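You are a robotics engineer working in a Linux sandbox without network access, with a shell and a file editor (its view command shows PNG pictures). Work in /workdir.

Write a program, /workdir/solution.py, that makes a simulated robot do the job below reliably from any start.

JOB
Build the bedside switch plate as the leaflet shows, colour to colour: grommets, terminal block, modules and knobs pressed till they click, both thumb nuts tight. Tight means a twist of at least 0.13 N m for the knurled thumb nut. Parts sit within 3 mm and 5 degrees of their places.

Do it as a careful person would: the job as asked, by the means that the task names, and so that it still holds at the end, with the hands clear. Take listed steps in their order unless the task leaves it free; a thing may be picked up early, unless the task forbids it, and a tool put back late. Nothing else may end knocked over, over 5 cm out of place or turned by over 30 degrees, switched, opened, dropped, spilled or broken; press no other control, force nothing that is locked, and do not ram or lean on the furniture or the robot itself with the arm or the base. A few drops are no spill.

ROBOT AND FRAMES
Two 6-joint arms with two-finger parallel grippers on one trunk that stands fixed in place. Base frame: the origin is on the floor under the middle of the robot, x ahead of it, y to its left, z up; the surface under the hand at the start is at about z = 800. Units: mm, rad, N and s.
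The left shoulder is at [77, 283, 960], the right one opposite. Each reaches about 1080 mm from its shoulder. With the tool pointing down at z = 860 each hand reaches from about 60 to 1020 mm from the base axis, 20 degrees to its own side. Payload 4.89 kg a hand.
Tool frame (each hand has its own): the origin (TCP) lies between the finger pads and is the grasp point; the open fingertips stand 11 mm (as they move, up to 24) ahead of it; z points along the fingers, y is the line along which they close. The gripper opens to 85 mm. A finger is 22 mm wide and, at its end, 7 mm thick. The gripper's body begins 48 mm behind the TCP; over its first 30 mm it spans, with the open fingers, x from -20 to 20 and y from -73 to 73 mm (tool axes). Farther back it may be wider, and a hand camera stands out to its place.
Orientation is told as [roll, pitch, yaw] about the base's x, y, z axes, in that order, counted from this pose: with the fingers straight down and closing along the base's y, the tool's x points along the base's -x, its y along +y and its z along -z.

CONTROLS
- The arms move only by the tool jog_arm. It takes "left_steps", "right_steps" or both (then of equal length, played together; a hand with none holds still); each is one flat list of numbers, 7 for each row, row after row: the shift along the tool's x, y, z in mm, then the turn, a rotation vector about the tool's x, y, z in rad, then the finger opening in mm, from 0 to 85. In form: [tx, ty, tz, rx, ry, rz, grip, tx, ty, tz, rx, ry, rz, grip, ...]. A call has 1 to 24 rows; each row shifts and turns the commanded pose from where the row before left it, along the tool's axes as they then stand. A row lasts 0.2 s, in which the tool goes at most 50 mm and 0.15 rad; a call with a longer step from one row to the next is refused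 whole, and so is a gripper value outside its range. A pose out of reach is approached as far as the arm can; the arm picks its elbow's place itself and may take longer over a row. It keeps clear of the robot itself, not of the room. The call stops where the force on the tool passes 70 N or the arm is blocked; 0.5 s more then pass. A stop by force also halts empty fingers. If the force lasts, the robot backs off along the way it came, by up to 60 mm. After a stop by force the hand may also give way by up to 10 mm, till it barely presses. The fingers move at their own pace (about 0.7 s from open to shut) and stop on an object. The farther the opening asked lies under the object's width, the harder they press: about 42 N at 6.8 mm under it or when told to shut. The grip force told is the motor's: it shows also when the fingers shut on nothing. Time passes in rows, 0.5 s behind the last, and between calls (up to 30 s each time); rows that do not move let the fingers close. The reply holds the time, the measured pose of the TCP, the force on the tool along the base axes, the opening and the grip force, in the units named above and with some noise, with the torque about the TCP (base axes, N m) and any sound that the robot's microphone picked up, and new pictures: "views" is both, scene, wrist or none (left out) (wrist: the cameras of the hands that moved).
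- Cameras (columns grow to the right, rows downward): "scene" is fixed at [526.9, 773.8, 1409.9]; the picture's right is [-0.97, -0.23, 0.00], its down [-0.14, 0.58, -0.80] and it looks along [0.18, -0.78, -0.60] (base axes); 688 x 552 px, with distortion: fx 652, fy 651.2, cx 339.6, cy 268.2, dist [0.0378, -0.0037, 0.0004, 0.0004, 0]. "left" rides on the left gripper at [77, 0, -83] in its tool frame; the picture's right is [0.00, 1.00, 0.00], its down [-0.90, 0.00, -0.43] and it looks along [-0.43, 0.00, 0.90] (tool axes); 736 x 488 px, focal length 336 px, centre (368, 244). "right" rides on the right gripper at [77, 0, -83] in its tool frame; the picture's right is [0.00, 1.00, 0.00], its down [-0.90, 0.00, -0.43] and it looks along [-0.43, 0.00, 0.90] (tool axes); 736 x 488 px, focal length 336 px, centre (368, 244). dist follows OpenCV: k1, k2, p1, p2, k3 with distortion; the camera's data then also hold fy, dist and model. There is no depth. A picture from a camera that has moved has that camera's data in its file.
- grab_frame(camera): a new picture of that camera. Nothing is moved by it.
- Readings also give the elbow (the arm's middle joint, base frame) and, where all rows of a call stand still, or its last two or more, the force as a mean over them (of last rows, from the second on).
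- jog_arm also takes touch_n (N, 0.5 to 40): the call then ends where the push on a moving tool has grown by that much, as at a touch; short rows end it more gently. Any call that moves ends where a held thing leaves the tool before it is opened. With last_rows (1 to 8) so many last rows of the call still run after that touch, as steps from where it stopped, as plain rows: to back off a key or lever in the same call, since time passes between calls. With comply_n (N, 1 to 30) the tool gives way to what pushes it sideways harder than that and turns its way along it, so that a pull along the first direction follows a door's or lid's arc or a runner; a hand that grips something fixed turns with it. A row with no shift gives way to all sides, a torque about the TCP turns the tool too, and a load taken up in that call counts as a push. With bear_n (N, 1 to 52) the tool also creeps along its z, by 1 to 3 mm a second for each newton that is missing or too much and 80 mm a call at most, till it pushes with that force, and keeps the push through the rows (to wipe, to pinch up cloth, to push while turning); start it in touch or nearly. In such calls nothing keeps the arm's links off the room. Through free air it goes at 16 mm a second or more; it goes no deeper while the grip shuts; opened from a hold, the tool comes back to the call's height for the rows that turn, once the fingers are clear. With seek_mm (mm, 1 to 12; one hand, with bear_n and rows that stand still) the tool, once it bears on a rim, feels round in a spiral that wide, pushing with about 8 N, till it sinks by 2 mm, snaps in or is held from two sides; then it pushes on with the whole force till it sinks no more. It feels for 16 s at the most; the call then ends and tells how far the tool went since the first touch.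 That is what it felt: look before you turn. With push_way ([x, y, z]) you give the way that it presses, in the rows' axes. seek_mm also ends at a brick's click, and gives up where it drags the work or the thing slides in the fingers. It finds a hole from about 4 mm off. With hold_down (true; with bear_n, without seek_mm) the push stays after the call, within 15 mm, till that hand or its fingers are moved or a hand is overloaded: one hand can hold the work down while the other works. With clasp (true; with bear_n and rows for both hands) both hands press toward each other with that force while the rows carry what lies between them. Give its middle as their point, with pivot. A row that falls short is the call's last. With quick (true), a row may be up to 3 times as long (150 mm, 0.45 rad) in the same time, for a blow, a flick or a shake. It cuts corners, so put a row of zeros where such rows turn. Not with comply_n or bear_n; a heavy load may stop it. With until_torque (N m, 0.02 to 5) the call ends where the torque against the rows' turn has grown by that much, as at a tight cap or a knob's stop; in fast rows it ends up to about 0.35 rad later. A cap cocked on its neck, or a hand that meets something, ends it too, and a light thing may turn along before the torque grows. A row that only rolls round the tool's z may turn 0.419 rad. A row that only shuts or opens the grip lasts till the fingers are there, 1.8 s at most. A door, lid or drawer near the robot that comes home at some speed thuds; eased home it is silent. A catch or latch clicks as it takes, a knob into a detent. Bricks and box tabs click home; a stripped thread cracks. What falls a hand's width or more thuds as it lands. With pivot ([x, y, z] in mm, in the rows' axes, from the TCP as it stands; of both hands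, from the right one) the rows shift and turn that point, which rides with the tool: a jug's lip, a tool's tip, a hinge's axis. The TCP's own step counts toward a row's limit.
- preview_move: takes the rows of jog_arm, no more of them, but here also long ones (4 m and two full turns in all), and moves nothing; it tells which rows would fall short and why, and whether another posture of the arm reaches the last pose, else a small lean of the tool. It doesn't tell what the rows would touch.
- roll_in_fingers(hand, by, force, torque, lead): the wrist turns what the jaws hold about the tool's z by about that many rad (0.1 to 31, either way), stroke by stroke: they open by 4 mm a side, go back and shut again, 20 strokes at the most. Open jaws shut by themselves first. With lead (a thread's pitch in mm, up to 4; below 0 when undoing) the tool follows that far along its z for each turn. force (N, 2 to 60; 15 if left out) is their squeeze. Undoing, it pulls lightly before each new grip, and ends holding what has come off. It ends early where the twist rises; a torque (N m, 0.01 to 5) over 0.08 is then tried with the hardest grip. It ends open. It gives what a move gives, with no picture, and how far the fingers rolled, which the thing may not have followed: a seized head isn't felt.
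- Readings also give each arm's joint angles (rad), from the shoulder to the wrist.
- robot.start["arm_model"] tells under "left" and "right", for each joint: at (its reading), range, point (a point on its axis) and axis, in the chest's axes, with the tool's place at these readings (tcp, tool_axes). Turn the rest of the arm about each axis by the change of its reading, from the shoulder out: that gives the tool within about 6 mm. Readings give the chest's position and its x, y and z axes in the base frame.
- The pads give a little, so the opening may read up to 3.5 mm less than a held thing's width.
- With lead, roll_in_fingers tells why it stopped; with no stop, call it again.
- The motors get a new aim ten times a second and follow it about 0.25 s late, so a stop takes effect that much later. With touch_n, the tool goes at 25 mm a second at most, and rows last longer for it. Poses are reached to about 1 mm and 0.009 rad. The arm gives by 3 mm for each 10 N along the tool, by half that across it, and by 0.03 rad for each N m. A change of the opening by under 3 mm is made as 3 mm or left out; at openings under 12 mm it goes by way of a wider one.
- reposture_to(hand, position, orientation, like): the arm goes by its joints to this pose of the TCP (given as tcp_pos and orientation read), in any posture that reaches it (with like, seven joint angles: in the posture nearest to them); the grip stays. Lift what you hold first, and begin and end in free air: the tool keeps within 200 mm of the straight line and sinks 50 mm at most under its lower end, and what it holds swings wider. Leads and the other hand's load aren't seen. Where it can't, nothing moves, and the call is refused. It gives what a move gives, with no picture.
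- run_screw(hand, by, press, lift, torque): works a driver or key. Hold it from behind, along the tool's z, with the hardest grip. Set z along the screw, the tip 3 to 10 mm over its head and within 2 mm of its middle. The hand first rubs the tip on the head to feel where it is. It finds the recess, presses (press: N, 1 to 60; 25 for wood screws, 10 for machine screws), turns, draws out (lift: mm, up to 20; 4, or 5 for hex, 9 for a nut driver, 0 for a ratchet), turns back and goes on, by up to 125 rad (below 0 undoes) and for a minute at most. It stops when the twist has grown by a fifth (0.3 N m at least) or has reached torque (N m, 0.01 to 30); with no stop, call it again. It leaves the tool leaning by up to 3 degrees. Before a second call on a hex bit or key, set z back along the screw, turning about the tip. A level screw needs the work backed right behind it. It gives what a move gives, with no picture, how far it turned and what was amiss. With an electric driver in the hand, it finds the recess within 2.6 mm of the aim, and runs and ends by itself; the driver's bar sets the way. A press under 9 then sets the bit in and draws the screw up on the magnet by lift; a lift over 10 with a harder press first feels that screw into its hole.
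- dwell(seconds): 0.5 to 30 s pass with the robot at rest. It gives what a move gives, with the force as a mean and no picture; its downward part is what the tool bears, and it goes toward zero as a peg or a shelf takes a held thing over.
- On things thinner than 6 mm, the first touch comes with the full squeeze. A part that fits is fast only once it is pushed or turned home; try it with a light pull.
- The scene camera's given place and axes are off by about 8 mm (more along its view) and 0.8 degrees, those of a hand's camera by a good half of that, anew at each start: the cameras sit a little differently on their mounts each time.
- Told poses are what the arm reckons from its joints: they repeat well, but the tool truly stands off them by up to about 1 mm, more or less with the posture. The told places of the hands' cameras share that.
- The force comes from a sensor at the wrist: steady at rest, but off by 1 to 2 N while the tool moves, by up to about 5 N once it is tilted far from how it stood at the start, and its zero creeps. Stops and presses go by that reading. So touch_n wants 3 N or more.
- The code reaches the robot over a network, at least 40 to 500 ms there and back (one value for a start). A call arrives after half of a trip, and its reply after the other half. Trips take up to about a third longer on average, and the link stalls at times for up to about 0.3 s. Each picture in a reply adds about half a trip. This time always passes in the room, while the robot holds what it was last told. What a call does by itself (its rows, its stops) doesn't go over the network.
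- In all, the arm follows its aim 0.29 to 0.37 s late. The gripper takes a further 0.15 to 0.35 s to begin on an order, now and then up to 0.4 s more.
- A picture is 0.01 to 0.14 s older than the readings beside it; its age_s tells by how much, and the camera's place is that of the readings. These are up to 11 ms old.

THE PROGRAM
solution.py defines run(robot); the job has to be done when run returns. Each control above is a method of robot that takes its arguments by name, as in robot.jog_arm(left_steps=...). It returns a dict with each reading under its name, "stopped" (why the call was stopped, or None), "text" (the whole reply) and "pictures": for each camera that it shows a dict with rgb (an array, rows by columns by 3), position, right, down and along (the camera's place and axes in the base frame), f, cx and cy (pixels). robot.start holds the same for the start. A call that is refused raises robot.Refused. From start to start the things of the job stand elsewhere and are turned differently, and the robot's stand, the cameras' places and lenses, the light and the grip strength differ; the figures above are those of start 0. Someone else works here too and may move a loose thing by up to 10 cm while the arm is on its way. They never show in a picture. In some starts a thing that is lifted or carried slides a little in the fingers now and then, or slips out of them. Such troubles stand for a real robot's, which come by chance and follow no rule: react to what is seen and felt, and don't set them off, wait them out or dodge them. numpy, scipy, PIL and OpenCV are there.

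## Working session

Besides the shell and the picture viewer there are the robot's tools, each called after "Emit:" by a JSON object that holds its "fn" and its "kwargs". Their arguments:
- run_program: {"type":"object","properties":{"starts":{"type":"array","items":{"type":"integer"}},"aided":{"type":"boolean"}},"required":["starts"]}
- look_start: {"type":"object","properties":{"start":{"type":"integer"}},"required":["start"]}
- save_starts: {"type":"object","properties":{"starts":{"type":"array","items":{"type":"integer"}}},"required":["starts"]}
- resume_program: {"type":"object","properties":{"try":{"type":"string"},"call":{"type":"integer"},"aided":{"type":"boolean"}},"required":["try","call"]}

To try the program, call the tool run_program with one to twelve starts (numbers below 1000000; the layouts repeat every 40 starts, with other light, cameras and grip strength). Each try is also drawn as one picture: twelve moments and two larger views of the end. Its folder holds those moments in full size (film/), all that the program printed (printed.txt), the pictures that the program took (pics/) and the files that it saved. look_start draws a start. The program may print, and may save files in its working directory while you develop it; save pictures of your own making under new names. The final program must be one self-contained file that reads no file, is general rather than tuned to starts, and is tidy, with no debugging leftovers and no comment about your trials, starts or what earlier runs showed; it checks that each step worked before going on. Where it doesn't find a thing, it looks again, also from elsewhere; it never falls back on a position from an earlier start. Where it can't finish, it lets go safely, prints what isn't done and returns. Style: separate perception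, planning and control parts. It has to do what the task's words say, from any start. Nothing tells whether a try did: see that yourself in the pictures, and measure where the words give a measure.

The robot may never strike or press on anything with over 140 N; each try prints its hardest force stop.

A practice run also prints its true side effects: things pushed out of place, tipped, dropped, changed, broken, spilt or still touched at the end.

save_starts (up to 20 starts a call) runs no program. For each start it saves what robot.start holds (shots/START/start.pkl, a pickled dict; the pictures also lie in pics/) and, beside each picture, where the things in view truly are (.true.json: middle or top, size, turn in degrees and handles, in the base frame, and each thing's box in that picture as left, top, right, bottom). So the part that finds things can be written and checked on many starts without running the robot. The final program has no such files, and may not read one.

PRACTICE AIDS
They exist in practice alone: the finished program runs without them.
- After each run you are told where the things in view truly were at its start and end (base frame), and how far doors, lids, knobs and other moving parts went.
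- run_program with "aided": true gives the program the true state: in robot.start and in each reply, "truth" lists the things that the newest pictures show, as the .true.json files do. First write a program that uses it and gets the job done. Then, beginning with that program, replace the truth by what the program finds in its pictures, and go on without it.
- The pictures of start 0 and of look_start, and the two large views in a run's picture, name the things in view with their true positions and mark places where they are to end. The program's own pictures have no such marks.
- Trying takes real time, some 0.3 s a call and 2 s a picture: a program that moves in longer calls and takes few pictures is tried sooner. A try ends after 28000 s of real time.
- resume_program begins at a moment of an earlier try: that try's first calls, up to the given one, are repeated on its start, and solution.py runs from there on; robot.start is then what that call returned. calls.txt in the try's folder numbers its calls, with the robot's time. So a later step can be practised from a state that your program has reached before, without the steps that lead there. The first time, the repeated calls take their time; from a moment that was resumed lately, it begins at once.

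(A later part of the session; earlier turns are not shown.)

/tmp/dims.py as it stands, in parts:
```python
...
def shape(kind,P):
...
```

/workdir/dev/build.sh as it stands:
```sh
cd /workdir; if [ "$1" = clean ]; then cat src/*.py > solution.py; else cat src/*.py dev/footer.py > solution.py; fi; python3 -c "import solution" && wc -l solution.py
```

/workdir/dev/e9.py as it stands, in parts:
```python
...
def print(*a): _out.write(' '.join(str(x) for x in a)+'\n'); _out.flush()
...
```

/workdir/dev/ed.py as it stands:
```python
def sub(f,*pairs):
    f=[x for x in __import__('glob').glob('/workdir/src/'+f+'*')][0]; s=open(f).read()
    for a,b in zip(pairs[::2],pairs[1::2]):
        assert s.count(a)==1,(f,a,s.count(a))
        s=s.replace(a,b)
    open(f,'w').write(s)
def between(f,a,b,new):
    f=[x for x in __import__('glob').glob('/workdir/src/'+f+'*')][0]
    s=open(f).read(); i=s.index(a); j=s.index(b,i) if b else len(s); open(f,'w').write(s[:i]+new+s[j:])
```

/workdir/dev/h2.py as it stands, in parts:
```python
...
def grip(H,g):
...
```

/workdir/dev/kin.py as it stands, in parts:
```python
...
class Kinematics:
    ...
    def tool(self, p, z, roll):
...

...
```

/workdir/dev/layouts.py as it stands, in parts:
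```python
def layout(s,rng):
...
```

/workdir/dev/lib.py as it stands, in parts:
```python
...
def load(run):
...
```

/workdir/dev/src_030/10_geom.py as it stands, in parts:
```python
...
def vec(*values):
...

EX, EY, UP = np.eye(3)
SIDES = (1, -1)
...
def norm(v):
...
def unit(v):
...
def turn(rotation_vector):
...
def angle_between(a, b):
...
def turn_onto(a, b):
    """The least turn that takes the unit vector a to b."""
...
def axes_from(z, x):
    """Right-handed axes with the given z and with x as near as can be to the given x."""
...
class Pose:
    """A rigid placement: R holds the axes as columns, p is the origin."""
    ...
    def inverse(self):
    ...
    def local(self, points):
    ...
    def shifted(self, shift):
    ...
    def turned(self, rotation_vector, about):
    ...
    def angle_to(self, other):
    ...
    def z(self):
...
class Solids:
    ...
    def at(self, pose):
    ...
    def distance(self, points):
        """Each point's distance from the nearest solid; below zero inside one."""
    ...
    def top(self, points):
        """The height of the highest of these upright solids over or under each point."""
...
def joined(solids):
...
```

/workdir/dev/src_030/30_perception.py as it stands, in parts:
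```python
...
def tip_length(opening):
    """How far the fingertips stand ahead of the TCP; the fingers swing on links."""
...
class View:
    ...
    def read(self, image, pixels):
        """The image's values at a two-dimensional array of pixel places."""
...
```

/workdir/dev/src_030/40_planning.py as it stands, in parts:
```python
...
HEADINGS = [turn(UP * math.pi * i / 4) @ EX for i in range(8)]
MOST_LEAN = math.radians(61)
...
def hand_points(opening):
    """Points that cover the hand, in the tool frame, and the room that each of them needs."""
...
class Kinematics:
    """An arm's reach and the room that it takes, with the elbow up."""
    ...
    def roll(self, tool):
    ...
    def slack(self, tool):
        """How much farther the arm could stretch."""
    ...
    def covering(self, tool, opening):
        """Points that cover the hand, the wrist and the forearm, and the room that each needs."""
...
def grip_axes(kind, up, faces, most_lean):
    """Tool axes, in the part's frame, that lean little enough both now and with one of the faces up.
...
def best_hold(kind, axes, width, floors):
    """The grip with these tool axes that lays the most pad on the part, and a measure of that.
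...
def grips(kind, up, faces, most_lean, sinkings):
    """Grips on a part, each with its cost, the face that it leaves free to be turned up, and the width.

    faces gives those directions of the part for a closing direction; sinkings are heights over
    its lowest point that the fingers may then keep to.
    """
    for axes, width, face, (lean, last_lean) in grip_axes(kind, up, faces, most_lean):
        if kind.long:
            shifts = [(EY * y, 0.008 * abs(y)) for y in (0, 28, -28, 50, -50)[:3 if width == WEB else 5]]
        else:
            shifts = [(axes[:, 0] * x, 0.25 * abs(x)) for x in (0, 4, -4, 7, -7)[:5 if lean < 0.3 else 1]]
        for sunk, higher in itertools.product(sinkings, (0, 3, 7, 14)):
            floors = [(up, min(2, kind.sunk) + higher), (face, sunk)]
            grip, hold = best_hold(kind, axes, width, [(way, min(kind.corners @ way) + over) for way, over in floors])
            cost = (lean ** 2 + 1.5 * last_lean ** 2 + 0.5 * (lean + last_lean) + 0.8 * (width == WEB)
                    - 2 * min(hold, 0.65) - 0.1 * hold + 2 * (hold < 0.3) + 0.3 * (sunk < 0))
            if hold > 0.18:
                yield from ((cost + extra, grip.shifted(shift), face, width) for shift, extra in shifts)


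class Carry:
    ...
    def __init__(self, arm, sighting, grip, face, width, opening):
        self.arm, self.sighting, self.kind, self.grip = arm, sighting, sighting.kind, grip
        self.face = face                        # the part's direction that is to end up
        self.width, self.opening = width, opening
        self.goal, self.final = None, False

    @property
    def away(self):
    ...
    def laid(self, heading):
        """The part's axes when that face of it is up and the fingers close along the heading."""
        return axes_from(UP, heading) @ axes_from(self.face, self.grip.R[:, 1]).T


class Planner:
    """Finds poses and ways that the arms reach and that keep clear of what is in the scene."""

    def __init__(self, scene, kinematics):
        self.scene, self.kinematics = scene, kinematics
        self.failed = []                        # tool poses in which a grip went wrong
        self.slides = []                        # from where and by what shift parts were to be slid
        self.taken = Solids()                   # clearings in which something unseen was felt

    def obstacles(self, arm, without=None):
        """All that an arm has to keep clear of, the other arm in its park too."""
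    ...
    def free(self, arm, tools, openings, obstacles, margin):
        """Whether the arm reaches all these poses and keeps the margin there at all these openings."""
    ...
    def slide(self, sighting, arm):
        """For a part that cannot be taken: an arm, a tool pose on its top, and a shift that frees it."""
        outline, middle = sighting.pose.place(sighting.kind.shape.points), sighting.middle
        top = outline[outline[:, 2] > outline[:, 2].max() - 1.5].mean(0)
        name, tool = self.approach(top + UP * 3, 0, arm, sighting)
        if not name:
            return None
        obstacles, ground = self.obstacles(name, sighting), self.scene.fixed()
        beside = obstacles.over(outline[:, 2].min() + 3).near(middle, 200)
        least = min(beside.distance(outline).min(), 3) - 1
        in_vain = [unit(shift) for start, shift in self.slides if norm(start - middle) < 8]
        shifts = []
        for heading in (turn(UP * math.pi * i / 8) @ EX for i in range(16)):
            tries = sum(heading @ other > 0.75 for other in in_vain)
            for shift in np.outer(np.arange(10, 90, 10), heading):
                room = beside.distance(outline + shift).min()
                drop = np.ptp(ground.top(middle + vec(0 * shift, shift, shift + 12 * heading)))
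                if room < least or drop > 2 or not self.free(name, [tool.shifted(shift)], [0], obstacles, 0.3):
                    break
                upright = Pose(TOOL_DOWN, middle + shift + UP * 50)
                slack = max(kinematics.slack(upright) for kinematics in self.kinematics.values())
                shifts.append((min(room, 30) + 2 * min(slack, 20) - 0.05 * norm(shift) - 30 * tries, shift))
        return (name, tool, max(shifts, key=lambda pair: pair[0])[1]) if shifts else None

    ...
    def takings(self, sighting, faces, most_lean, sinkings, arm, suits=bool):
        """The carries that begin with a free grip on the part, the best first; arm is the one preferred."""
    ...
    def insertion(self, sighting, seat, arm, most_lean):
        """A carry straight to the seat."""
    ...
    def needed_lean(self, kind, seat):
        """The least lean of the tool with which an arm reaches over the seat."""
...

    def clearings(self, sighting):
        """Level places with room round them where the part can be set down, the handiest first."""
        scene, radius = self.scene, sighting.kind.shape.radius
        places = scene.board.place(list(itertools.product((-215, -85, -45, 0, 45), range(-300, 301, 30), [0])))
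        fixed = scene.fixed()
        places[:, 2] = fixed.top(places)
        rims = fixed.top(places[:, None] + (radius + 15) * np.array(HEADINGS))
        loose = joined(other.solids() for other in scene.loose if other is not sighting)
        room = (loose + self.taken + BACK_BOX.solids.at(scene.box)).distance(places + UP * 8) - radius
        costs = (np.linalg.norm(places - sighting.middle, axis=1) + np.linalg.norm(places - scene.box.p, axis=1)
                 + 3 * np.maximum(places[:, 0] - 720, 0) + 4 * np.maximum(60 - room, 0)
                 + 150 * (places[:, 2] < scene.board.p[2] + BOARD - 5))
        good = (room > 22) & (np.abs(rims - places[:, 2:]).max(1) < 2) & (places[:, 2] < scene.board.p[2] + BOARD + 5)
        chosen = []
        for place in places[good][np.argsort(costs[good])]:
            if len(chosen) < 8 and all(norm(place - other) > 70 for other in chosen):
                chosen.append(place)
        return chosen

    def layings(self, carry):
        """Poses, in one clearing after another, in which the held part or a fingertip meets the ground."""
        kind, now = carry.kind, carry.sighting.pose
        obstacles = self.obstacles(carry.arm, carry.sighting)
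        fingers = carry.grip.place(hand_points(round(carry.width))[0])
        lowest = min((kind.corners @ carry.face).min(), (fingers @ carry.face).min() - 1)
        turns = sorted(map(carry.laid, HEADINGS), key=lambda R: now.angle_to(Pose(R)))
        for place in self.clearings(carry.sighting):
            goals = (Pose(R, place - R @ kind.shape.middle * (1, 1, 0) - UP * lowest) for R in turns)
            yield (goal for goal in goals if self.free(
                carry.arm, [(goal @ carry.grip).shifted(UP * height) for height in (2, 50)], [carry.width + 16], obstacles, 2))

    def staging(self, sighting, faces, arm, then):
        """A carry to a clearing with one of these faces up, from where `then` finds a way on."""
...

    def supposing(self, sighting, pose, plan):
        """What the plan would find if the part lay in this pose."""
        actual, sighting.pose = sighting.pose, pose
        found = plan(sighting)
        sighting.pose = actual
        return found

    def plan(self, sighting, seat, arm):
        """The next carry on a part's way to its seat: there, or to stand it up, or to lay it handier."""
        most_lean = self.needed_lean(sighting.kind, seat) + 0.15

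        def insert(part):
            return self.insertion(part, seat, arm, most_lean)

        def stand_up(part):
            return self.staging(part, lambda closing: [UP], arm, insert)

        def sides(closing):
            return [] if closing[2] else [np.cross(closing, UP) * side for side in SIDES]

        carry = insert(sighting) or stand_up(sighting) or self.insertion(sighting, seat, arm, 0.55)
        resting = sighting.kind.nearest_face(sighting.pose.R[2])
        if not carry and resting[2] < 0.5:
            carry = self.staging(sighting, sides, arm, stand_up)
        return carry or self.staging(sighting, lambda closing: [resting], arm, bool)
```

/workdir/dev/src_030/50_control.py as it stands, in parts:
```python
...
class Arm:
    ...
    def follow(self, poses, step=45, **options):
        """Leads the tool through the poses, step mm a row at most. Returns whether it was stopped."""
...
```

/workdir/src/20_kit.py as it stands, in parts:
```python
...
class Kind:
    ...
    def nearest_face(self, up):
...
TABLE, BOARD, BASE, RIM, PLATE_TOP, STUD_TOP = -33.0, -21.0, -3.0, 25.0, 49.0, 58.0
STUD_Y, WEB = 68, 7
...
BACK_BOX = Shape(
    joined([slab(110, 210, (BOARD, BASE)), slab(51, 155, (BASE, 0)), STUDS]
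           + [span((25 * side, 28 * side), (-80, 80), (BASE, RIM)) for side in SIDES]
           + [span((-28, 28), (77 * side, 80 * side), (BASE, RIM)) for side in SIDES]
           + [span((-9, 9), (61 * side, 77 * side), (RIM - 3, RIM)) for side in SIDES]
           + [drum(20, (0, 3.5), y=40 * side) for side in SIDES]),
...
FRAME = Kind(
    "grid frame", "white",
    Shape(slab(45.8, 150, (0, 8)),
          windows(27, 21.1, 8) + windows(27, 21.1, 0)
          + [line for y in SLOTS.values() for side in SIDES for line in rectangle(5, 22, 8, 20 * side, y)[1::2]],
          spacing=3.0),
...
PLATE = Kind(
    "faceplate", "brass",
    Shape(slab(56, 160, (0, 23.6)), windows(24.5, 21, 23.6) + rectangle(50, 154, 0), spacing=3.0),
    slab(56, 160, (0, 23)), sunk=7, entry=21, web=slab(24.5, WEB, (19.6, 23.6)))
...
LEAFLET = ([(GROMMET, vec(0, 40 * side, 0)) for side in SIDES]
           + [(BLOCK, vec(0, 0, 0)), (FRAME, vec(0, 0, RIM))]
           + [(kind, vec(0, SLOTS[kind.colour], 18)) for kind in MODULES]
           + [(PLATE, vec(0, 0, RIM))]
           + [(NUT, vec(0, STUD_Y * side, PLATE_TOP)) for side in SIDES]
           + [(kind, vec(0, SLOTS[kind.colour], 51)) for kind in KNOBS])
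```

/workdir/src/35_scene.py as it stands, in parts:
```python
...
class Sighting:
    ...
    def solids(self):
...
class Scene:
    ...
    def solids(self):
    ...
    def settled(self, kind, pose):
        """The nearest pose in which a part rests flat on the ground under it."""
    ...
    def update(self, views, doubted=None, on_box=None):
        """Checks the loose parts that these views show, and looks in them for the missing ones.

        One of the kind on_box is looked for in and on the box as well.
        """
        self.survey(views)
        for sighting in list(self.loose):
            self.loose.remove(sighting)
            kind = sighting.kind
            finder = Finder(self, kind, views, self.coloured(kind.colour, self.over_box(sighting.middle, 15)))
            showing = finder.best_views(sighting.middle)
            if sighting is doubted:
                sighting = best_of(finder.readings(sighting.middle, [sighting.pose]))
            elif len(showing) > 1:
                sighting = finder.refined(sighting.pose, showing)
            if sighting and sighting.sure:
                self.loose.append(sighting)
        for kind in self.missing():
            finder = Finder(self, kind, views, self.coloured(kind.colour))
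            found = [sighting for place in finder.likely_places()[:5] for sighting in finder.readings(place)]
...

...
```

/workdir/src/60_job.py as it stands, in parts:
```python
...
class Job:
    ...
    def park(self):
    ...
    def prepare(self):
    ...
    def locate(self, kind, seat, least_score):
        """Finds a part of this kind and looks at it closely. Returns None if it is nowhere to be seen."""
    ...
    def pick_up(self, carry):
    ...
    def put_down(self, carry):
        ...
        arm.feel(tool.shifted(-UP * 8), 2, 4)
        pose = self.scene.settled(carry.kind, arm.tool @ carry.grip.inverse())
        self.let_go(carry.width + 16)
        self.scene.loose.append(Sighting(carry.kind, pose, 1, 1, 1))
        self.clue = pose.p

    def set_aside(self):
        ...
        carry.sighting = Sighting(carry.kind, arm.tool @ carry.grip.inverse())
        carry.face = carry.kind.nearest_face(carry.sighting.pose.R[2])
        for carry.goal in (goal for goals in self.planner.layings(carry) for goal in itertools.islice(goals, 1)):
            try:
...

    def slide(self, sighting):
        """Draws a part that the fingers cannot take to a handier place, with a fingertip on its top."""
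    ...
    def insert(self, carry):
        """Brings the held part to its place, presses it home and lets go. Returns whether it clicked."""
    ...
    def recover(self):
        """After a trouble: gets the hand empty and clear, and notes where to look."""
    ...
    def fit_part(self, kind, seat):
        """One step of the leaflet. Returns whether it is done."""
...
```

View /workdir/pics/m.png

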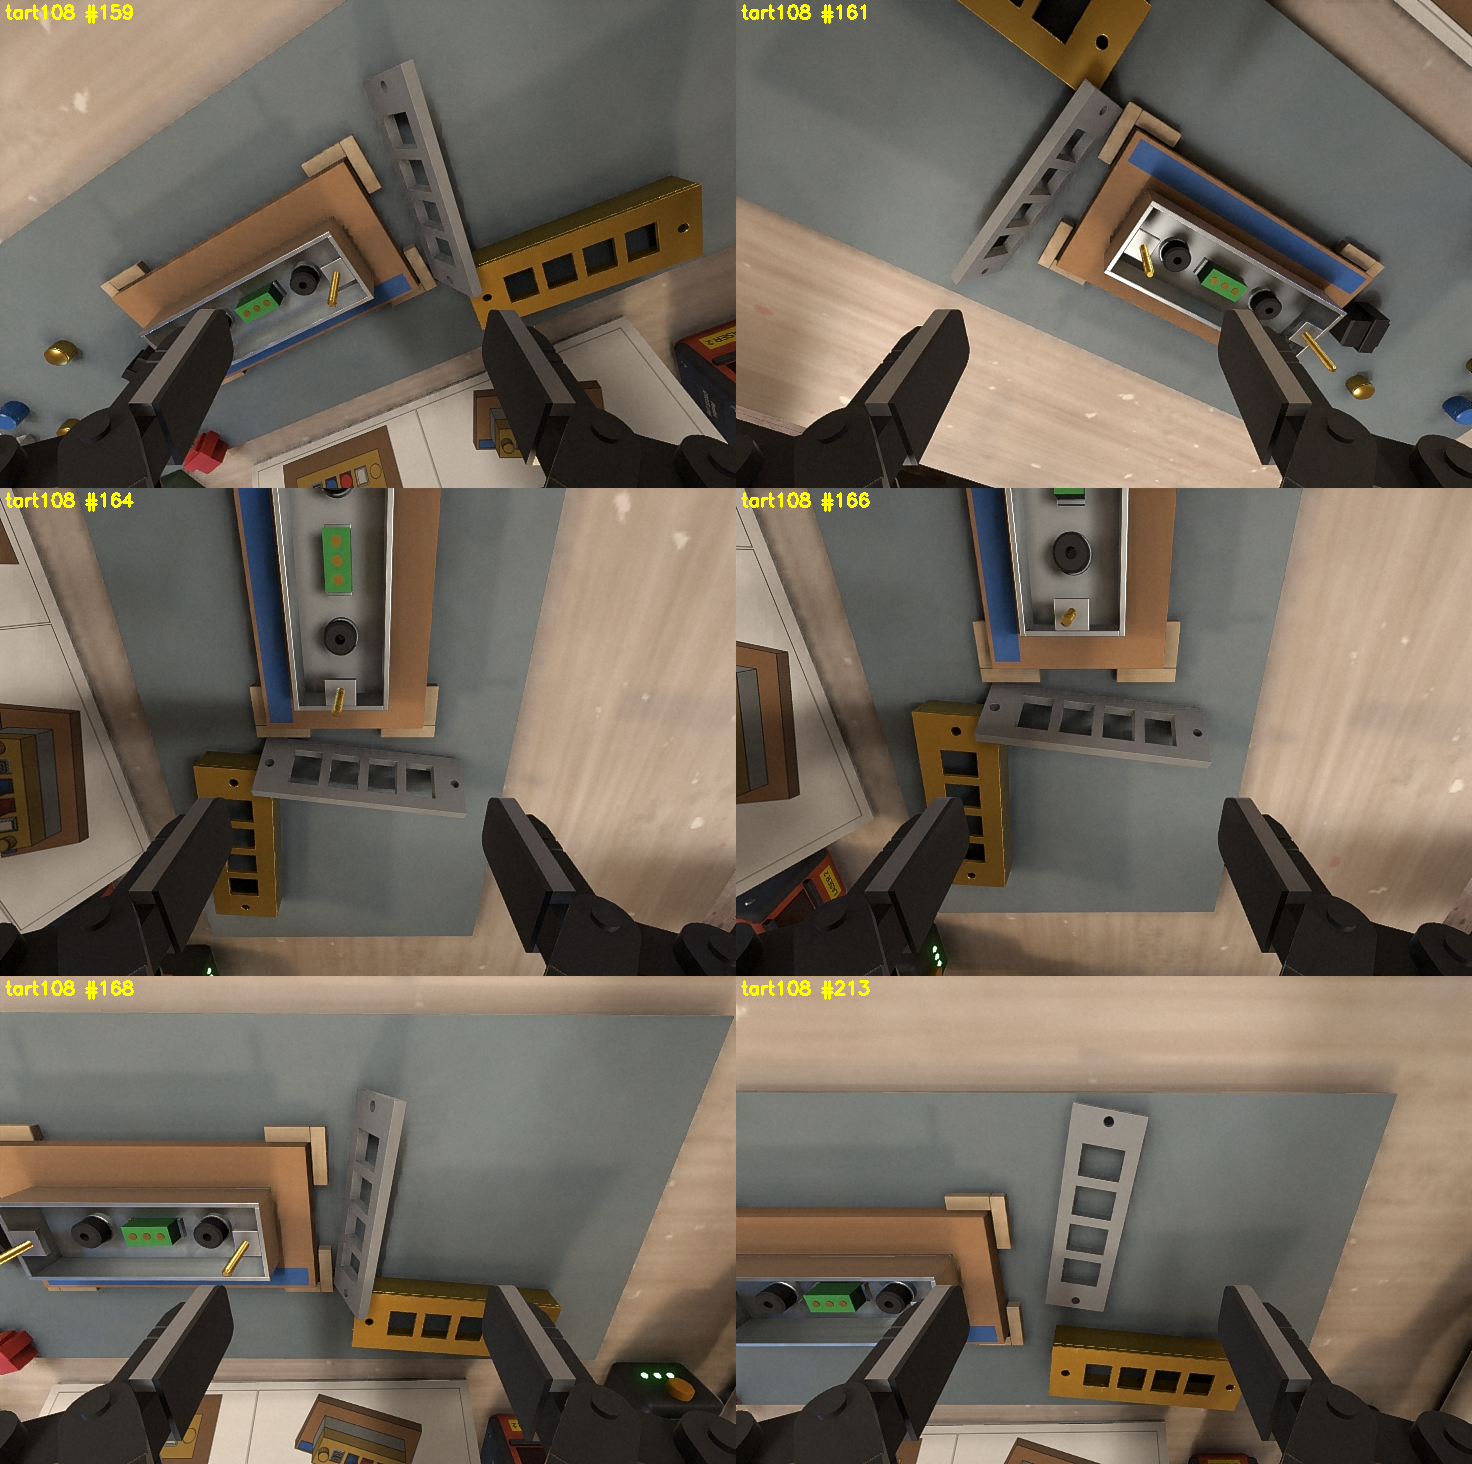

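```bash
cd /workdir; export OMP_NUM_THREADS=1; cp -r src dev/src_031; cat > /tmp/e.py <<'EOF'
exec(open('/workdir/dev/ed.py').read())
sub('40','''for y in (0, 28, -28, 50, -50)[:3 if width == WEB else 5]]''','''for y in (0, 28, -28, 50, -50, 62, -62)[:3 if width == WEB else 7]]''')
sub('40','''        self.goal, self.final = None, False
''','''        self.goal, self.final = None, False
        self.overturned = None                  # where the part lies once it is laid down from standing on its end
''')
sub('40','''        return axes_from(UP, heading) @ axes_from(self.face, self.grip.R[:, 1]).T
''','''        return axes_from(UP, heading) @ axes_from(self.face, self.grip.R[:, 1]).T

    def swing(self, tool):
        """Tool poses that lay the part down from standing on its end, while it pivots between the fingers."""
        corners = tool.place(self.grip.local(self.kind.corners))
        hinge = corners[np.argsort(corners[:, 2])[:2]].mean(0)
        spoke = tool.place(UP * (tip_length(self.width) - 6)) - hinge
        room = tool.place(hand_points(round(self.width))[0])[:, 2].min() - hinge[2] - 4
        shifts = [turn(unit(np.cross(UP, spoke)) * angle) @ spoke - spoke for angle in np.arange(0, 1.5, 0.04)]
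        return [tool.shifted(shift) for shift in shifts if -shift[2] < room]
''')
between('40','    def clearings','        costs = (np.linalg','''    def clearings(self, sighting):
        """Level places with room round them for the part, a long one lying along y, the handiest first."""
        scene = self.scene
        radius, ends = (35, (-60, 0, 60)) if sighting.kind.long else (sighting.kind.shape.radius, [0])
        places = scene.board.place(list(itertools.product((-215, -85, -45, 0, 45), range(-300, 301, 30), [0])))
        fixed = scene.fixed()
        places[:, 2] = fixed.top(places)
        rims = np.hstack([fixed.top(places[:, None] + EY * end + (radius + 15) * np.array(HEADINGS)) for end in ends])
        things = joined(other.solids() for other in scene.loose if other is not sighting)
        things += self.taken + BACK_BOX.solids.at(scene.box)
        room = np.min([things.distance(places + (0, end, 8)) for end in ends], 0) - radius
''')
sub('40','''        turns = sorted(map(carry.laid, HEADINGS), key=lambda R: now.angle_to(Pose(R)))
''','''        turns = [R for R in map(carry.laid, HEADINGS) if not kind.long or abs(R[0, 1]) < 0.1]
        turns.sort(key=lambda R: now.angle_to(Pose(R)))
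''')
sub('40','''    def supposing(self''','''    def overturning(self, sighting, arm, then):
        """For a long part that lies face down: a carry that stands it on its end, a little past the upright."""
        kind, places = sighting.kind, self.clearings(sighting)
        faces = [turn(EX * side * math.radians(105)) @ -UP for side in SIDES]

        def by_the_end(carry):
            return carry.grip.place(UP * 20)[1] * np.sign(carry.face[1]) > 56

        for carry in itertools.islice(self.takings(sighting, lambda closing: faces, MOST_LEAN, [0], arm, by_the_end), 10):
            obstacles = self.obstacles(carry.arm, sighting)
            for place, heading in itertools.product(places, (EX, -EX)):
                R = carry.laid(heading)
                flat = Pose(turn_onto(R[:, 2], UP) @ R, place)
                hinge = EY * kind.shape.high[1] * -np.sign(carry.face[1])
                goal = Pose(R, flat.place(hinge) - R @ hinge)
                tools = [(goal @ carry.grip).shifted(UP * 45), *carry.swing(goal @ carry.grip)[::-6]]
                if self.free(carry.arm, tools, [carry.width + 16], obstacles, 2) and self.supposing(sighting, flat, then):
                    carry.goal, carry.overturned = goal, flat
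                    return carry
        return None

    def supposing(self''')
sub('40','''        if not carry and resting[2] < 0.5:
            carry = self.staging(sighting, sides, arm, stand_up)
''','''        if not carry and resting[2] < 0.5:
            carry = self.overturning(sighting, arm, insert) if sighting.kind.long else self.staging(sighting, sides, arm, stand_up)
''')
sub('60','''        pose = self.scene.settled(carry.kind, arm.tool @ carry.grip.inverse())
''','''        pose = carry.overturned or self.scene.settled(carry.kind, arm.tool @ carry.grip.inverse())
        if carry.overturned:
            arm.follow(carry.swing(arm.tool), 6, touch_n=30)
''')
sub('60','''        carry.face = carry.kind.nearest_face(carry.sighting.pose.R[2])
''','''        carry.face, carry.overturned = carry.kind.nearest_face(carry.sighting.pose.R[2]), None
''')
EOF
python3 /tmp/e.py; cat dev/t33.py; sed -n 1,40p dev/t13.py
```

```text
exec(open('/workdir/dev/lib.py').read())
st=pickle.load(open('/workdir/shots/10/start.pkl','rb'))
K={h:Kinematics(st['arm_model'][h],vec(*st['chest position'])) for h in ('left','right')}
for n in (123,137,151,165):
    f=[f for f in sorted(glob.glob('/workdir/runs/029_start90/log/state*')) if int(f[-7:-3])<=n][-1]
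    sc,M=scene_of(pickle.load(open(f,'rb'))); kind,seat=LEAFLET[1]; s=sc.nearest(kind,sc.box.p)
    t0=time.time(); c=Planner(sc,K).plan(s,seat,'left')
    print(n,sc.box.local(s.middle),'| plan %.1fs'%(time.time()-t0),c and (c.arm,c.final,round(math.degrees(angle_between((s.pose@c.grip).z,-UP))),c.width,c.opening,c.grip.p.round(1),c.face))
exec(open('/workdir/dev/lib.py').read()); exec(open('/workdir/dev/layouts.py').read())
st=pickle.load(open('/workdir/shots/0/start.pkl','rb'))
K={h:Kinematics(st['arm_model'][h],vec(*st['chest position'])) for h in ('left','right')}
for s in map(int,sys.argv[1:]):
    rng=np.random.default_rng(s)
    sc=layout(s,rng); pl=Planner(sc,K); arm='left'; out=[]; t0=time.time(); tm=0
    for kind,seat in LEAFLET:
        si=[x for x in sc.loose if x.kind is kind][0]; o=kind.name.split()[0][:3]+kind.name.split()[-1][0]+':'
        for i in range(7):
            t1=time.time(); c=pl.plan(si,seat,arm); tm=max(tm,time.time()-t1)
            if c is None:
                sl=pl.slide(si,arm)
                if sl is None: o+='FAIL'; break
                o+='S%s(%.0f,%.0f) '%(sl[0][0],*sl[2][:2]); si.pose=si.pose.shifted(sl[2]*.8); continue
            arm=c.arm; a,b=si.pose@c.grip,c.goal@c.grip
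            o+='%s%.0f/%.0f%s '%(arm[0].upper(),math.degrees(angle_between(a.z,-UP)),math.degrees(angle_between(b.z,-UP)),('t' if c.opening-c.width<10 else '')+('w' if c.width==WEB else ''))
            si.pose=c.goal
            if c.final: break
        sc.loose.remove(si); sc.fitted.append((kind,seat)); out.append(o)
    print(s,sc.box.p[:2],'%.0fs max %.1f'%(time.time()-t0,tm),''.join(out).replace('0/0',''),flush=True)
```

```bash
cd /workdir; export OMP_NUM_THREADS=1; cat > /tmp/e.py <<'EOF'
exec(open('/workdir/dev/ed.py').read())
between('40','        carry = insert(sighting) or stand_up',None,'''        carry = insert(sighting) or stand_up(sighting) or self.insertion(sighting, seat, arm, 0.55)
        resting = kind.nearest_face(sighting.pose.R[2])
        if not carry and resting[2] < 0.5:
            if kind.long and resting[2] > -0.5:
                return None
            carry = self.overturning(sighting, arm, insert) if kind.long else self.staging(sighting, sides, arm, stand_up)
        return carry or self.staging(sighting, lambda closing: [resting], arm, bool)
''')
sub('40','''        most_lean = self.needed_lean(sighting.kind, seat) + 0.15
''','''        kind = sighting.kind
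        most_lean = self.needed_lean(kind, seat) + 0.15
''')
sub('40','''        in_vain = [unit''','''        on_edge = sighting.kind.long and abs(sighting.pose.z[2]) < 0.3
        in_vain = [unit''')
sub('40','''            tries = sum(heading @ other > 0.75 for other in in_vain)
''','''            handicap = 30 * sum(heading @ other > 0.75 for other in in_vain) + 40 * on_edge * (heading @ sighting.pose.z)
''')
sub('40','''- 0.05 * norm(shift) - 30 * tries, shift))''','''- 0.05 * norm(shift) - handicap, shift))''')
EOF
python3 /tmp/e.py
cat > dev/t35.py <<'EOF'
exec(open('/workdir/dev/lib.py').read()); exec(open('/workdir/dev/layouts.py').read())
st=pickle.load(open('/workdir/shots/0/start.pkl','rb'))
K={h:Kinematics(st['arm_model'][h],vec(*st['chest position'])) for h in ('left','right')}
for s in map(int,sys.argv[1:]):
    rng=np.random.default_rng(s)
    sc=layout(s,rng); pl=Planner(sc,K); arm='left'; out=[]; t0=time.time(); tm=0
    for kind,seat in LEAFLET:
        si=[x for x in sc.loose if x.kind is kind][0]; o=kind.name.split()[0][:3]+kind.name.split()[-1][0]+':'
        if kind.long:
          si.pose=si.pose.turned(si.pose.R[:,1]*math.pi,si.middle)
          for i in range(7):
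            t1=time.time(); c=pl.plan(si,seat,arm); tm=max(tm,time.time()-t1)
            if c is None:
                sl=pl.slide(si,arm)
                if sl is None: o+='FAIL'; break
                o+='S%s(%.0f,%.0f) '%(sl[0][0],*sl[2][:2]); si.pose=si.pose.shifted(sl[2]*.8); continue
            arm=c.arm; a,b=si.pose@c.grip,c.goal@c.grip
            o+='%s%.0f/%.0f%s '%(arm[0].upper(),math.degrees(angle_between(a.z,-UP)),math.degrees(angle_between(b.z,-UP)),('t' if c.opening-c.width<10 else '')+('w' if c.width==WEB else '')+('O%s'%sc.board.local(c.overturned.p)[:2].round() if c.overturned else ''))
            si.pose=c.overturned or c.goal
            if c.final: break
          out.append(o)
        sc.loose.remove(si); sc.fitted.append((kind,seat))
    print(s,sc.box.p[:2],'%.0fs max %.1f'%(time.time()-t0,tm),''.join(out).replace('0/0',''),flush=True)
EOF
timeout 250 python3 dev/t35.py 0 2 4 6 8 36 > /tmp/a.txt 2>&1 & timeout 250 python3 dev/t35.py 1 3 9 15 28 31; wait; cat /tmp/a.txt
```

```text
1 [850.  40.] 9s max 0.9 grif:L L L L L L L facf:L L L L L L L 
3 [750. -10.] 9s max 0.8 grif:L L L L L L L facf:L8/8 L L L L L L 
9 [850. 140.] 8s max 0.7 grif:L L L L L L L facf:L8/8 L L L L L L 
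15 [900.  90.] 10s max 1.1 grif:L L L L L L L facf:Sl(0,80) Sl(-15,37) Sl(0,80) Sl(-57,57) L L L 
28 [700.  40.] 10s max 0.8 grif:L L L L L L L facf:L8/8 L L L L L L 
31 [850. -60.] 10s max 0.9 grif:Sr(-15,-37) R23/23t R R R R R facf:L L L L L L L 
0 [750.  90.] 9s max 0.8 grif:L L L L L L L facf:L8/8 L L L L L L 
2 [700.  40.] 9s max 0.9 grif:L L L L L L L facf:L L L L L L L 
4 [850. -60.] 13s max 1.0 grif:Sr(-0,-60) Sr(-7,-7) Sr(-4,9) Sr(-0,-10) Sr(0,10) Sr(-0,-10) Sr(0,10) facf:L8/8 L L L L L L 
6 [800.  90.] 10s max 0.9 grif:L L L L L L L facf:L8/8 L L L L L L 
8 [700.  40.] 9s max 0.9 grif:L L L L L L L facf:L8/8 L L L L L L 
36 [600. 140.] 9s max 0.7 grif:L L L L L L L facf:L8/8 L L L L L L 
```

```bash
cd /workdir; export OMP_NUM_THREADS=1; cat > /tmp/w.py <<'EOF'
exec(open('/workdir/dev/lib.py').read()); exec(open('/workdir/dev/layouts.py').read())
st=pickle.load(open('/workdir/shots/0/start.pkl','rb'))
K={h:Kinematics(st['arm_model'][h],vec(*st['chest position'])) for h in ('left','right')}
sc=layout(2,np.random.default_rng(2)); pl=Planner(sc,K)
for kind in (FRAME,PLATE):
  si=[x for x in sc.loose if x.kind is kind][0]; si.pose=Pose(turn(EY*math.pi),sc.board.place((-215,100,TABLE+kind.shape.high[2])))
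  faces=[turn(EX*side*math.radians(105))@-UP for side in SIDES]
  G=list(grips(kind,si.pose.R[2],lambda c:faces,MOST_LEAN,[0])); print(len(G), len(list(grip_axes(kind,si.pose.R[2],lambda c:faces,MOST_LEAN))))
  for c in list(pl.takings(si,lambda c:faces,MOST_LEAN,[0],'left',lambda c:True)): print(c.arm,c.face,c.grip.place(UP*20),c.grip.z)
  for cost,g,face,w in G[:14]:
    tool=si.pose@g; k=K['left']; P,r=k.covering(tool,w+16); d=pl.obstacles('left',si).distance(P)-r
    print(round(cost,2),g.place(UP*20),face,g.z,round(k.slack(tool)),round(k.roll(tool),1),d.min().round(1),tool.local(P[d.argmin()]))
EOF
python3 /tmp/w.py
```

```text
84 12
4.32 [ 0.    9.88 -2.42] [ 0.   -0.97  0.26] [0.   0.87 0.5 ] 243 -2.6 -40.0 [ 80.24   0.   -90.22]
4.54 [ 0.   37.88 -2.42] [ 0.   -0.97  0.26] [0.   0.87 0.5 ] 266 -2.5 -40.0 [ 80.24   0.   -90.22]
4.54 [  0.   -18.12  -2.42] [ 0.   -0.97  0.26] [0.   0.87 0.5 ] 219 -2.6 -40.0 [ 80.24   0.   -90.22]
4.72 [ 0.   59.88 -2.42] [ 0.   -0.97  0.26] [0.   0.87 0.5 ] 284 -2.5 -40.0 [ 80.24   0.   -90.22]
4.72 [  0.   -40.12  -2.42] [ 0.   -0.97  0.26] [0.   0.87 0.5 ] 200 -2.6 -40.0 [ 80.24   0.   -90.22]
4.81 [ 0.   71.88 -2.42] [ 0.   -0.97  0.26] [0.   0.87 0.5 ] 294 -2.5 -40.0 [ 80.24   0.   -90.22]
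4.81 [  0.   -52.12  -2.42] [ 0.   -0.97  0.26] [0.   0.87 0.5 ] 190 -2.6 -40.0 [ 80.24   0.   -90.22]
4.47 [ 0.    4.84 -1.74] [ 0.   -0.97  0.26] [0.   0.79 0.61] 262 -2.5 -22.8 [ 80.24   0.   -90.22]
4.69 [ 0.   32.84 -1.74] [ 0.   -0.97  0.26] [0.   0.79 0.61] 285 -2.4 -22.8 [ 80.24   0.   -90.22]
4.69 [  0.   -23.16  -1.74] [ 0.   -0.97  0.26] [0.   0.79 0.61] 239 -2.5 -22.8 [ 80.24   0.   -90.22]
4.87 [ 0.   54.84 -1.74] [ 0.   -0.97  0.26] [0.   0.79 0.61] 302 -2.4 -22.8 [ 80.24   0.   -90.22]
4.87 [  0.   -45.16  -1.74] [ 0.   -0.97  0.26] [0.   0.79 0.61] 220 -2.5 -22.8 [ 80.24   0.   -90.22]
4.97 [ 0.   66.84 -1.74] [ 0.   -0.97  0.26] [0.   0.79 0.61] 312 -2.4 -22.8 [ 80.24   0.   -90.22]
4.97 [  0.   -57.16  -1.74] [ 0.   -0.97  0.26] [0.   0.79 0.61] 210 -2.5 -22.8 [ 80.24   0.   -90.22]
252 12
left [ 0.   -0.97  0.26] [ 0.   13.64 12.44] [0.   0.87 0.5 ]
left [ 0.   -0.97  0.26] [ 0.   12.21 13.3 ] [0.   0.79 0.61]
left [0.   0.97 0.26] [  0.   -12.21  13.3 ] [ 0.   -0.79  0.61]
left [ 0.   -0.97  0.26] [ 0.    8.33 14.17] [0.   0.71 0.71]
left [0.   0.97 0.26] [ 0.   -8.33 14.17] [ 0.   -0.71  0.71]
right [ 0.   -0.97  0.26] [ 0.   12.21 13.3 ] [0.   0.79 0.61]
right [0.   0.97 0.26] [  0.   -12.21  13.3 ] [ 0.   -0.79  0.61]
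right [ 0.   -0.97  0.26] [  0.   -14.36  12.44] [0.   0.87 0.5 ]
right [0.   0.97 0.26] [ 0.   -8.33 14.17] [ 0.   -0.71  0.71]
right [ 0.   -0.97  0.26] [ 0.    8.33 14.17] [0.   0.71 0.71]
left [0.   0.97 0.26] [ 0.   48.36 12.44] [ 0.   -0.87  0.5 ]
left [0.   0.97 0.26] [ 0.   -8.33  7.1 ] [ 0.   -0.71  0.71]
left [ 0.   -0.97  0.26] [0.   8.33 7.1 ] [0.   0.71 0.71]
right [0.   0.97 0.26] [  0.   -40.49   5.43] [ 0.   -0.87  0.5 ]
right [ 0.   -0.97  0.26] [0.   8.33 7.1 ] [0.   0.71 0.71]
right [0.   0.97 0.26] [  0.   -36.33   7.1 ] [ 0.   -0.71  0.71]
1.57 [ 0.   13.64 12.44] [ 0.   -0.97  0.26] [0.   0.87 0.5 ] 246 -2.6 -39.2 [ 80.24   0.   -90.22]
1.79 [ 0.   41.64 12.44] [ 0.   -0.97  0.26] [0.   0.87 0.5 ] 269 -2.5 -39.2 [ 80.24   0.   -90.22]
1.79 [  0.   -14.36  12.44] [ 0.   -0.97  0.26] [0.   0.87 0.5 ] 222 -2.6 -39.2 [ 80.24   0.   -90.22]
1.97 [ 0.   63.64 12.44] [ 0.   -0.97  0.26] [0.   0.87 0.5 ] 287 -2.5 -39.2 [ 80.24   0.   -90.22]
1.97 [  0.   -36.36  12.44] [ 0.   -0.97  0.26] [0.   0.87 0.5 ] 204 -2.6 -39.2 [ 80.24   0.   -90.22]
2.06 [ 0.   75.64 12.44] [ 0.   -0.97  0.26] [0.   0.87 0.5 ] 297 -2.5 -39.2 [ 80.24   0.   -90.22]
2.06 [  0.   -48.36  12.44] [ 0.   -0.97  0.26] [0.   0.87 0.5 ] 193 -2.6 -39.2 [ 80.24   0.   -90.22]
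1.76 [ 0.   12.47  9.46] [ 0.   -0.97  0.26] [0.   0.87 0.5 ] 245 -2.6 -36.2 [ 80.24   0.   -90.22]
1.99 [ 0.   40.47  9.46] [ 0.   -0.97  0.26] [0.   0.87 0.5 ] 268 -2.5 -36.2 [ 80.24   0.   -90.22]
1.99 [  0.   -15.53   9.46] [ 0.   -0.97  0.26] [0.   0.87 0.5 ] 221 -2.6 -36.2 [ 80.24   0.   -90.22]
2.16 [ 0.   62.47  9.46] [ 0.   -0.97  0.26] [0.   0.87 0.5 ] 286 -2.5 -36.2 [ 80.24   0.   -90.22]
2.16 [  0.   -37.53   9.46] [ 0.   -0.97  0.26] [0.   0.87 0.5 ] 202 -2.6 -36.2 [ 80.24   0.   -90.22]
2.26 [ 0.   74.47  9.46] [ 0.   -0.97  0.26] [0.   0.87 0.5 ] 296 -2.5 -36.2 [ 80.24   0.   -90.22]
2.26 [  0.   -49.53   9.46] [ 0.   -0.97  0.26] [0.   0.87 0.5 ] 192 -2.6 -36.2 [ 80.24   0.   -90.22]
```

```bash
cd /workdir; export OMP_NUM_THREADS=1; cat > /tmp/e.py <<'EOF'
exec(open('/workdir/dev/ed.py').read())
sub('40','''np.sign(carry.face[1]) > 56''','''np.sign(carry.face[1]) > 47''')
sub('40','''            floors = [(up, min(2, kind.sunk) + higher), (face, sunk)]''','''            floors = [(up, min(2, kind.sunk + 1.3 * (lean > 0.7)) + higher), (face, sunk)]''')
between('40','    def swing(self','\n\nclass Planner','''    def swing(self, tool):
        """Tool poses that lay the part down from standing on its end, while it pivots between the fingers."""
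        corners = tool.place(self.grip.local(self.kind.corners))
        hinge = corners[np.argsort(corners[:, 2])[:2]].mean(0)
        pivot = tool.place(UP * (tip_length(self.width) - 5))
        axis = unit(np.cross(UP, pivot - hinge))
        tools = (tool.turned(-1.5 * axis * angle, pivot).turned(axis * angle, hinge) for angle in np.arange(0, 1.5, 0.04))
        hand = hand_points(round(self.width))[0]
        return list(itertools.takewhile(lambda tool: tool.place(hand)[:, 2].min() > hinge[2] + 4, tools))
''')
EOF
python3 /tmp/e.py
timeout 250 python3 dev/t35.py 0 2 4 6 8 36 > /tmp/a.txt 2>&1 & timeout 250 python3 dev/t35.py 1 3 9 15 28 31; wait; cat /tmp/a.txt
```

```text
1 [850.  40.] 9s max 0.9 grif:L L L L L L L facf:L L L L L L L 
3 [750. -10.] 4s max 0.5 grif:L L L L L L L facf:L53/53O[-45. 240.] L 
9 [850. 140.] 4s max 0.5 grif:L L L L L L L facf:L45/60O[-215.   90.] L 
15 [900.  90.] 7s max 1.0 grif:L L60/45O[-215.  120.] L facf:Sl(0,80) Sl(-15,37) Sl(0,80) Sl(-57,57) L L60/45O[-215.   90.] L 
28 [700.  40.] 4s max 0.5 grif:L L L L L L L facf:L45/60O[-215.   90.] L 
31 [850. -60.] 3s max 0.5 grif:Sr(-15,-37) R23/23t R60/45O[-215.    0.] R facf:L60/45O[-45. 240.] L8/8 
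0 [750.  90.] 4s max 0.5 grif:L L L L L L L facf:L53/53O[-45. 240.] L 
2 [700.  40.] 4s max 0.5 grif:L L L L L L L facf:L53/53O[-215.   90.] L 
4 [850. -60.] 6s max 0.7 grif:Sr(-0,-60) Sr(-7,-7) Sr(-4,9) Sr(-0,-10) Sr(0,10) Sr(-0,-10) Sr(0,10) facf:L45/60O[-215.   90.] R 
6 [800.  90.] 4s max 0.5 grif:L L L L L L L facf:L53/53O[-45. 240.] L 
8 [700.  40.] 4s max 0.5 grif:L L L L L L L facf:L60/45tO[-215.  120.] L 
36 [600. 140.] 4s max 0.5 grif:L L L L L L L facf:L53/53O[ 45. 240.] L 
```

```bash
cd /workdir; export OMP_NUM_THREADS=1; cat > /tmp/w.py <<'EOF'
exec(open('/workdir/dev/lib.py').read()); exec(open('/workdir/dev/layouts.py').read())
st=pickle.load(open('/workdir/shots/0/start.pkl','rb'))
K={h:Kinematics(st['arm_model'][h],vec(*st['chest position'])) for h in ('left','right')}
sc=layout(2,np.random.default_rng(2)); pl=Planner(sc,K)
for kind in (FRAME,):
  si=[x for x in sc.loose if x.kind is kind][0]; si.pose=Pose(turn(EY*math.pi),sc.board.place((-215,100,TABLE+kind.shape.high[2])))
  faces=[turn(EX*side*math.radians(105))@-UP for side in SIDES]
  G=list(grips(kind,si.pose.R[2],lambda c:faces,MOST_LEAN,[0])); print(len(G), len(list(grip_axes(kind,si.pose.R[2],lambda c:faces,MOST_LEAN))))
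  for ax,w,face,leans in grip_axes(kind,si.pose.R[2],lambda c:faces,MOST_LEAN):
    g,h=best_hold(kind,ax,w,[(-UP,-8+1.6)]); tool=si.pose@g; k=K['left']; P,r=k.covering(tool,w+16); d=pl.obstacles('left',si).distance(P)-r
    print(np.degrees(leans).round(),round(h,2),g.place(UP*20),face,round(k.slack(tool)),round(k.roll(tool),1),d.min().round(1),tool.local(P[d.argmin()]))
EOF
python3 /tmp/w.py
```

```text
28 12
[60. 45.] 0.19 [ 0.   10.63 -3.72] [ 0.   -0.97  0.26] 243 -2.6 -38.7 [ 80.24   0.   -90.22]
[53. 53.] 0.16 [ 0.    9.65 -3.09] [ 0.   -0.97  0.26] 266 -2.4 -21.5 [ 80.24   0.   -90.22]
[45. 60.] 0.14 [ 0.    7.67 -2.47] [ 0.   -0.97  0.26] 287 -2.3 -4.3 [ 80.24  -0.   -90.22]
[45. 60.] 0.14 [ 0.   -7.67 -2.47] [0.   0.97 0.26] 497 -1.5 4.3 [-11.    31.    17.79]
[53. 53.] 0.16 [ 0.   -9.65 -3.09] [0.   0.97 0.26] 503 -1.4 3.7 [-11.    31.    17.79]
[60. 45.] 0.19 [  0.   -10.63  -3.72] [0.   0.97 0.26] 504 -1.2 -12.3 [ -33.95  117.09 -356.51]
[60. 45.] 0.19 [  0.   -10.63  -3.72] [0.   0.97 0.26] 504 1.9 -38.7 [ 80.24  -0.   -90.22]
[53. 53.] 0.16 [ 0.   -9.65 -3.09] [0.   0.97 0.26] 503 1.8 -21.5 [ 80.24  -0.   -90.22]
[45. 60.] 0.14 [ 0.   -7.67 -2.47] [0.   0.97 0.26] 497 1.7 -4.3 [ 80.24   0.   -90.22]
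[45. 60.] 0.14 [ 0.    7.67 -2.47] [ 0.   -0.97  0.26] 287 0.8 4.3 [-11.    31.    17.79]
[53. 53.] 0.16 [ 0.    9.65 -3.09] [ 0.   -0.97  0.26] 266 0.7 3.7 [-11.    31.    17.79]
[60. 45.] 0.19 [ 0.   10.63 -3.72] [ 0.   -0.97  0.26] 243 0.6 3.3 [-11.    31.    17.79]
```

```bash
cd /workdir; export OMP_NUM_THREADS=1; sed -i 's/            if hold > 0.18:/            if hold > (0.13 if kind.long else 0.18):/' src/40_planning.py
timeout 250 python3 dev/t35.py 0 2 4 6 8 36 > /tmp/a.txt 2>&1 & timeout 250 python3 dev/t35.py 1 3 9 15 28 31; wait; cat /tmp/a.txt
cat > dev/fliponly.py <<'EOF'
# turns the frame and the plate face down with the program's own means, then back again
def _flip(self,kind,seat):
    self.clue=None; self.carry=None
    s=self.locate(kind,seat,0.8); real=s.pose
    s.pose=real.turned(real.R[:,1]*math.pi,s.middle)
    c=self.planner.overturning(s,self.arm.name,bool)
    if not c: print('no flip plan'); s.pose=real; return
    fake=s.pose; M=fake.inverse()@real      # real part frame in the fake one
    global track
    _t=track; track=lambda shape,pose,*a:(pose,1)
    try: self.pick_up(c)
    finally: track=_t
    self.put_down(c)
    for x in self.scene.loose:
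        if x.kind is kind: x.pose=x.pose@M
def _run(self):
    self.prepare()
    for kind,seat in (LEAFLET[3],LEAFLET[8]):
        try: _flip(self,kind,seat)
        except Trouble as e: print('flip',e); self.recover()
        print(kind.name,self.fit_part(kind,seat)); self.scene.fitted.append((kind,seat))
    self.park()
Job.run=_run
EOF
cp dev/fliponly.py dev/hook.py; bash dev/build.sh
```

```text
1 [850.  40.] 9s max 0.9 grif:L L L L L L L facf:L L L L L L L 
3 [750. -10.] 4s max 0.6 grif:L L L L L L L facf:L53/53O[-45. 240.] L 
9 [850. 140.] 4s max 0.6 grif:L L L L L L L facf:L45/60O[-215.   90.] L 
15 [900.  90.] 7s max 1.2 grif:L L60/45O[-215.  120.] L facf:Sl(0,80) Sl(-15,37) Sl(0,80) Sl(-57,57) L L60/45O[-215.   90.] L 
28 [700.  40.] 2s max 0.7 grif:L45/60O[-215.  120.] L facf:L45/60O[-215.   90.] L 
31 [850. -60.] 1s max 0.5 grif:R45/60O[-215.    0.] R facf:L60/45O[-45. 240.] L8/8 
0 [750.  90.] 4s max 0.6 grif:L L L L L L L facf:L53/53O[-45. 240.] L 
2 [700.  40.] 4s max 0.6 grif:L L L L L L L facf:L53/53O[-215.   90.] L 
4 [850. -60.] 1s max 0.5 grif:R45/60O[-215.    0.] R facf:R45/60O[-215.   90.] R 
6 [800.  90.] 4s max 0.5 grif:L L L L L L L facf:L53/53O[-45. 240.] L 
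8 [700.  40.] 4s max 0.6 grif:L L L L L L L facf:L60/45tO[-215.  120.] L 
36 [600. 140.] 4s max 0.6 grif:L L L L L L L facf:L53/53O[ 45. 240.] L 
2169 solution.py
```

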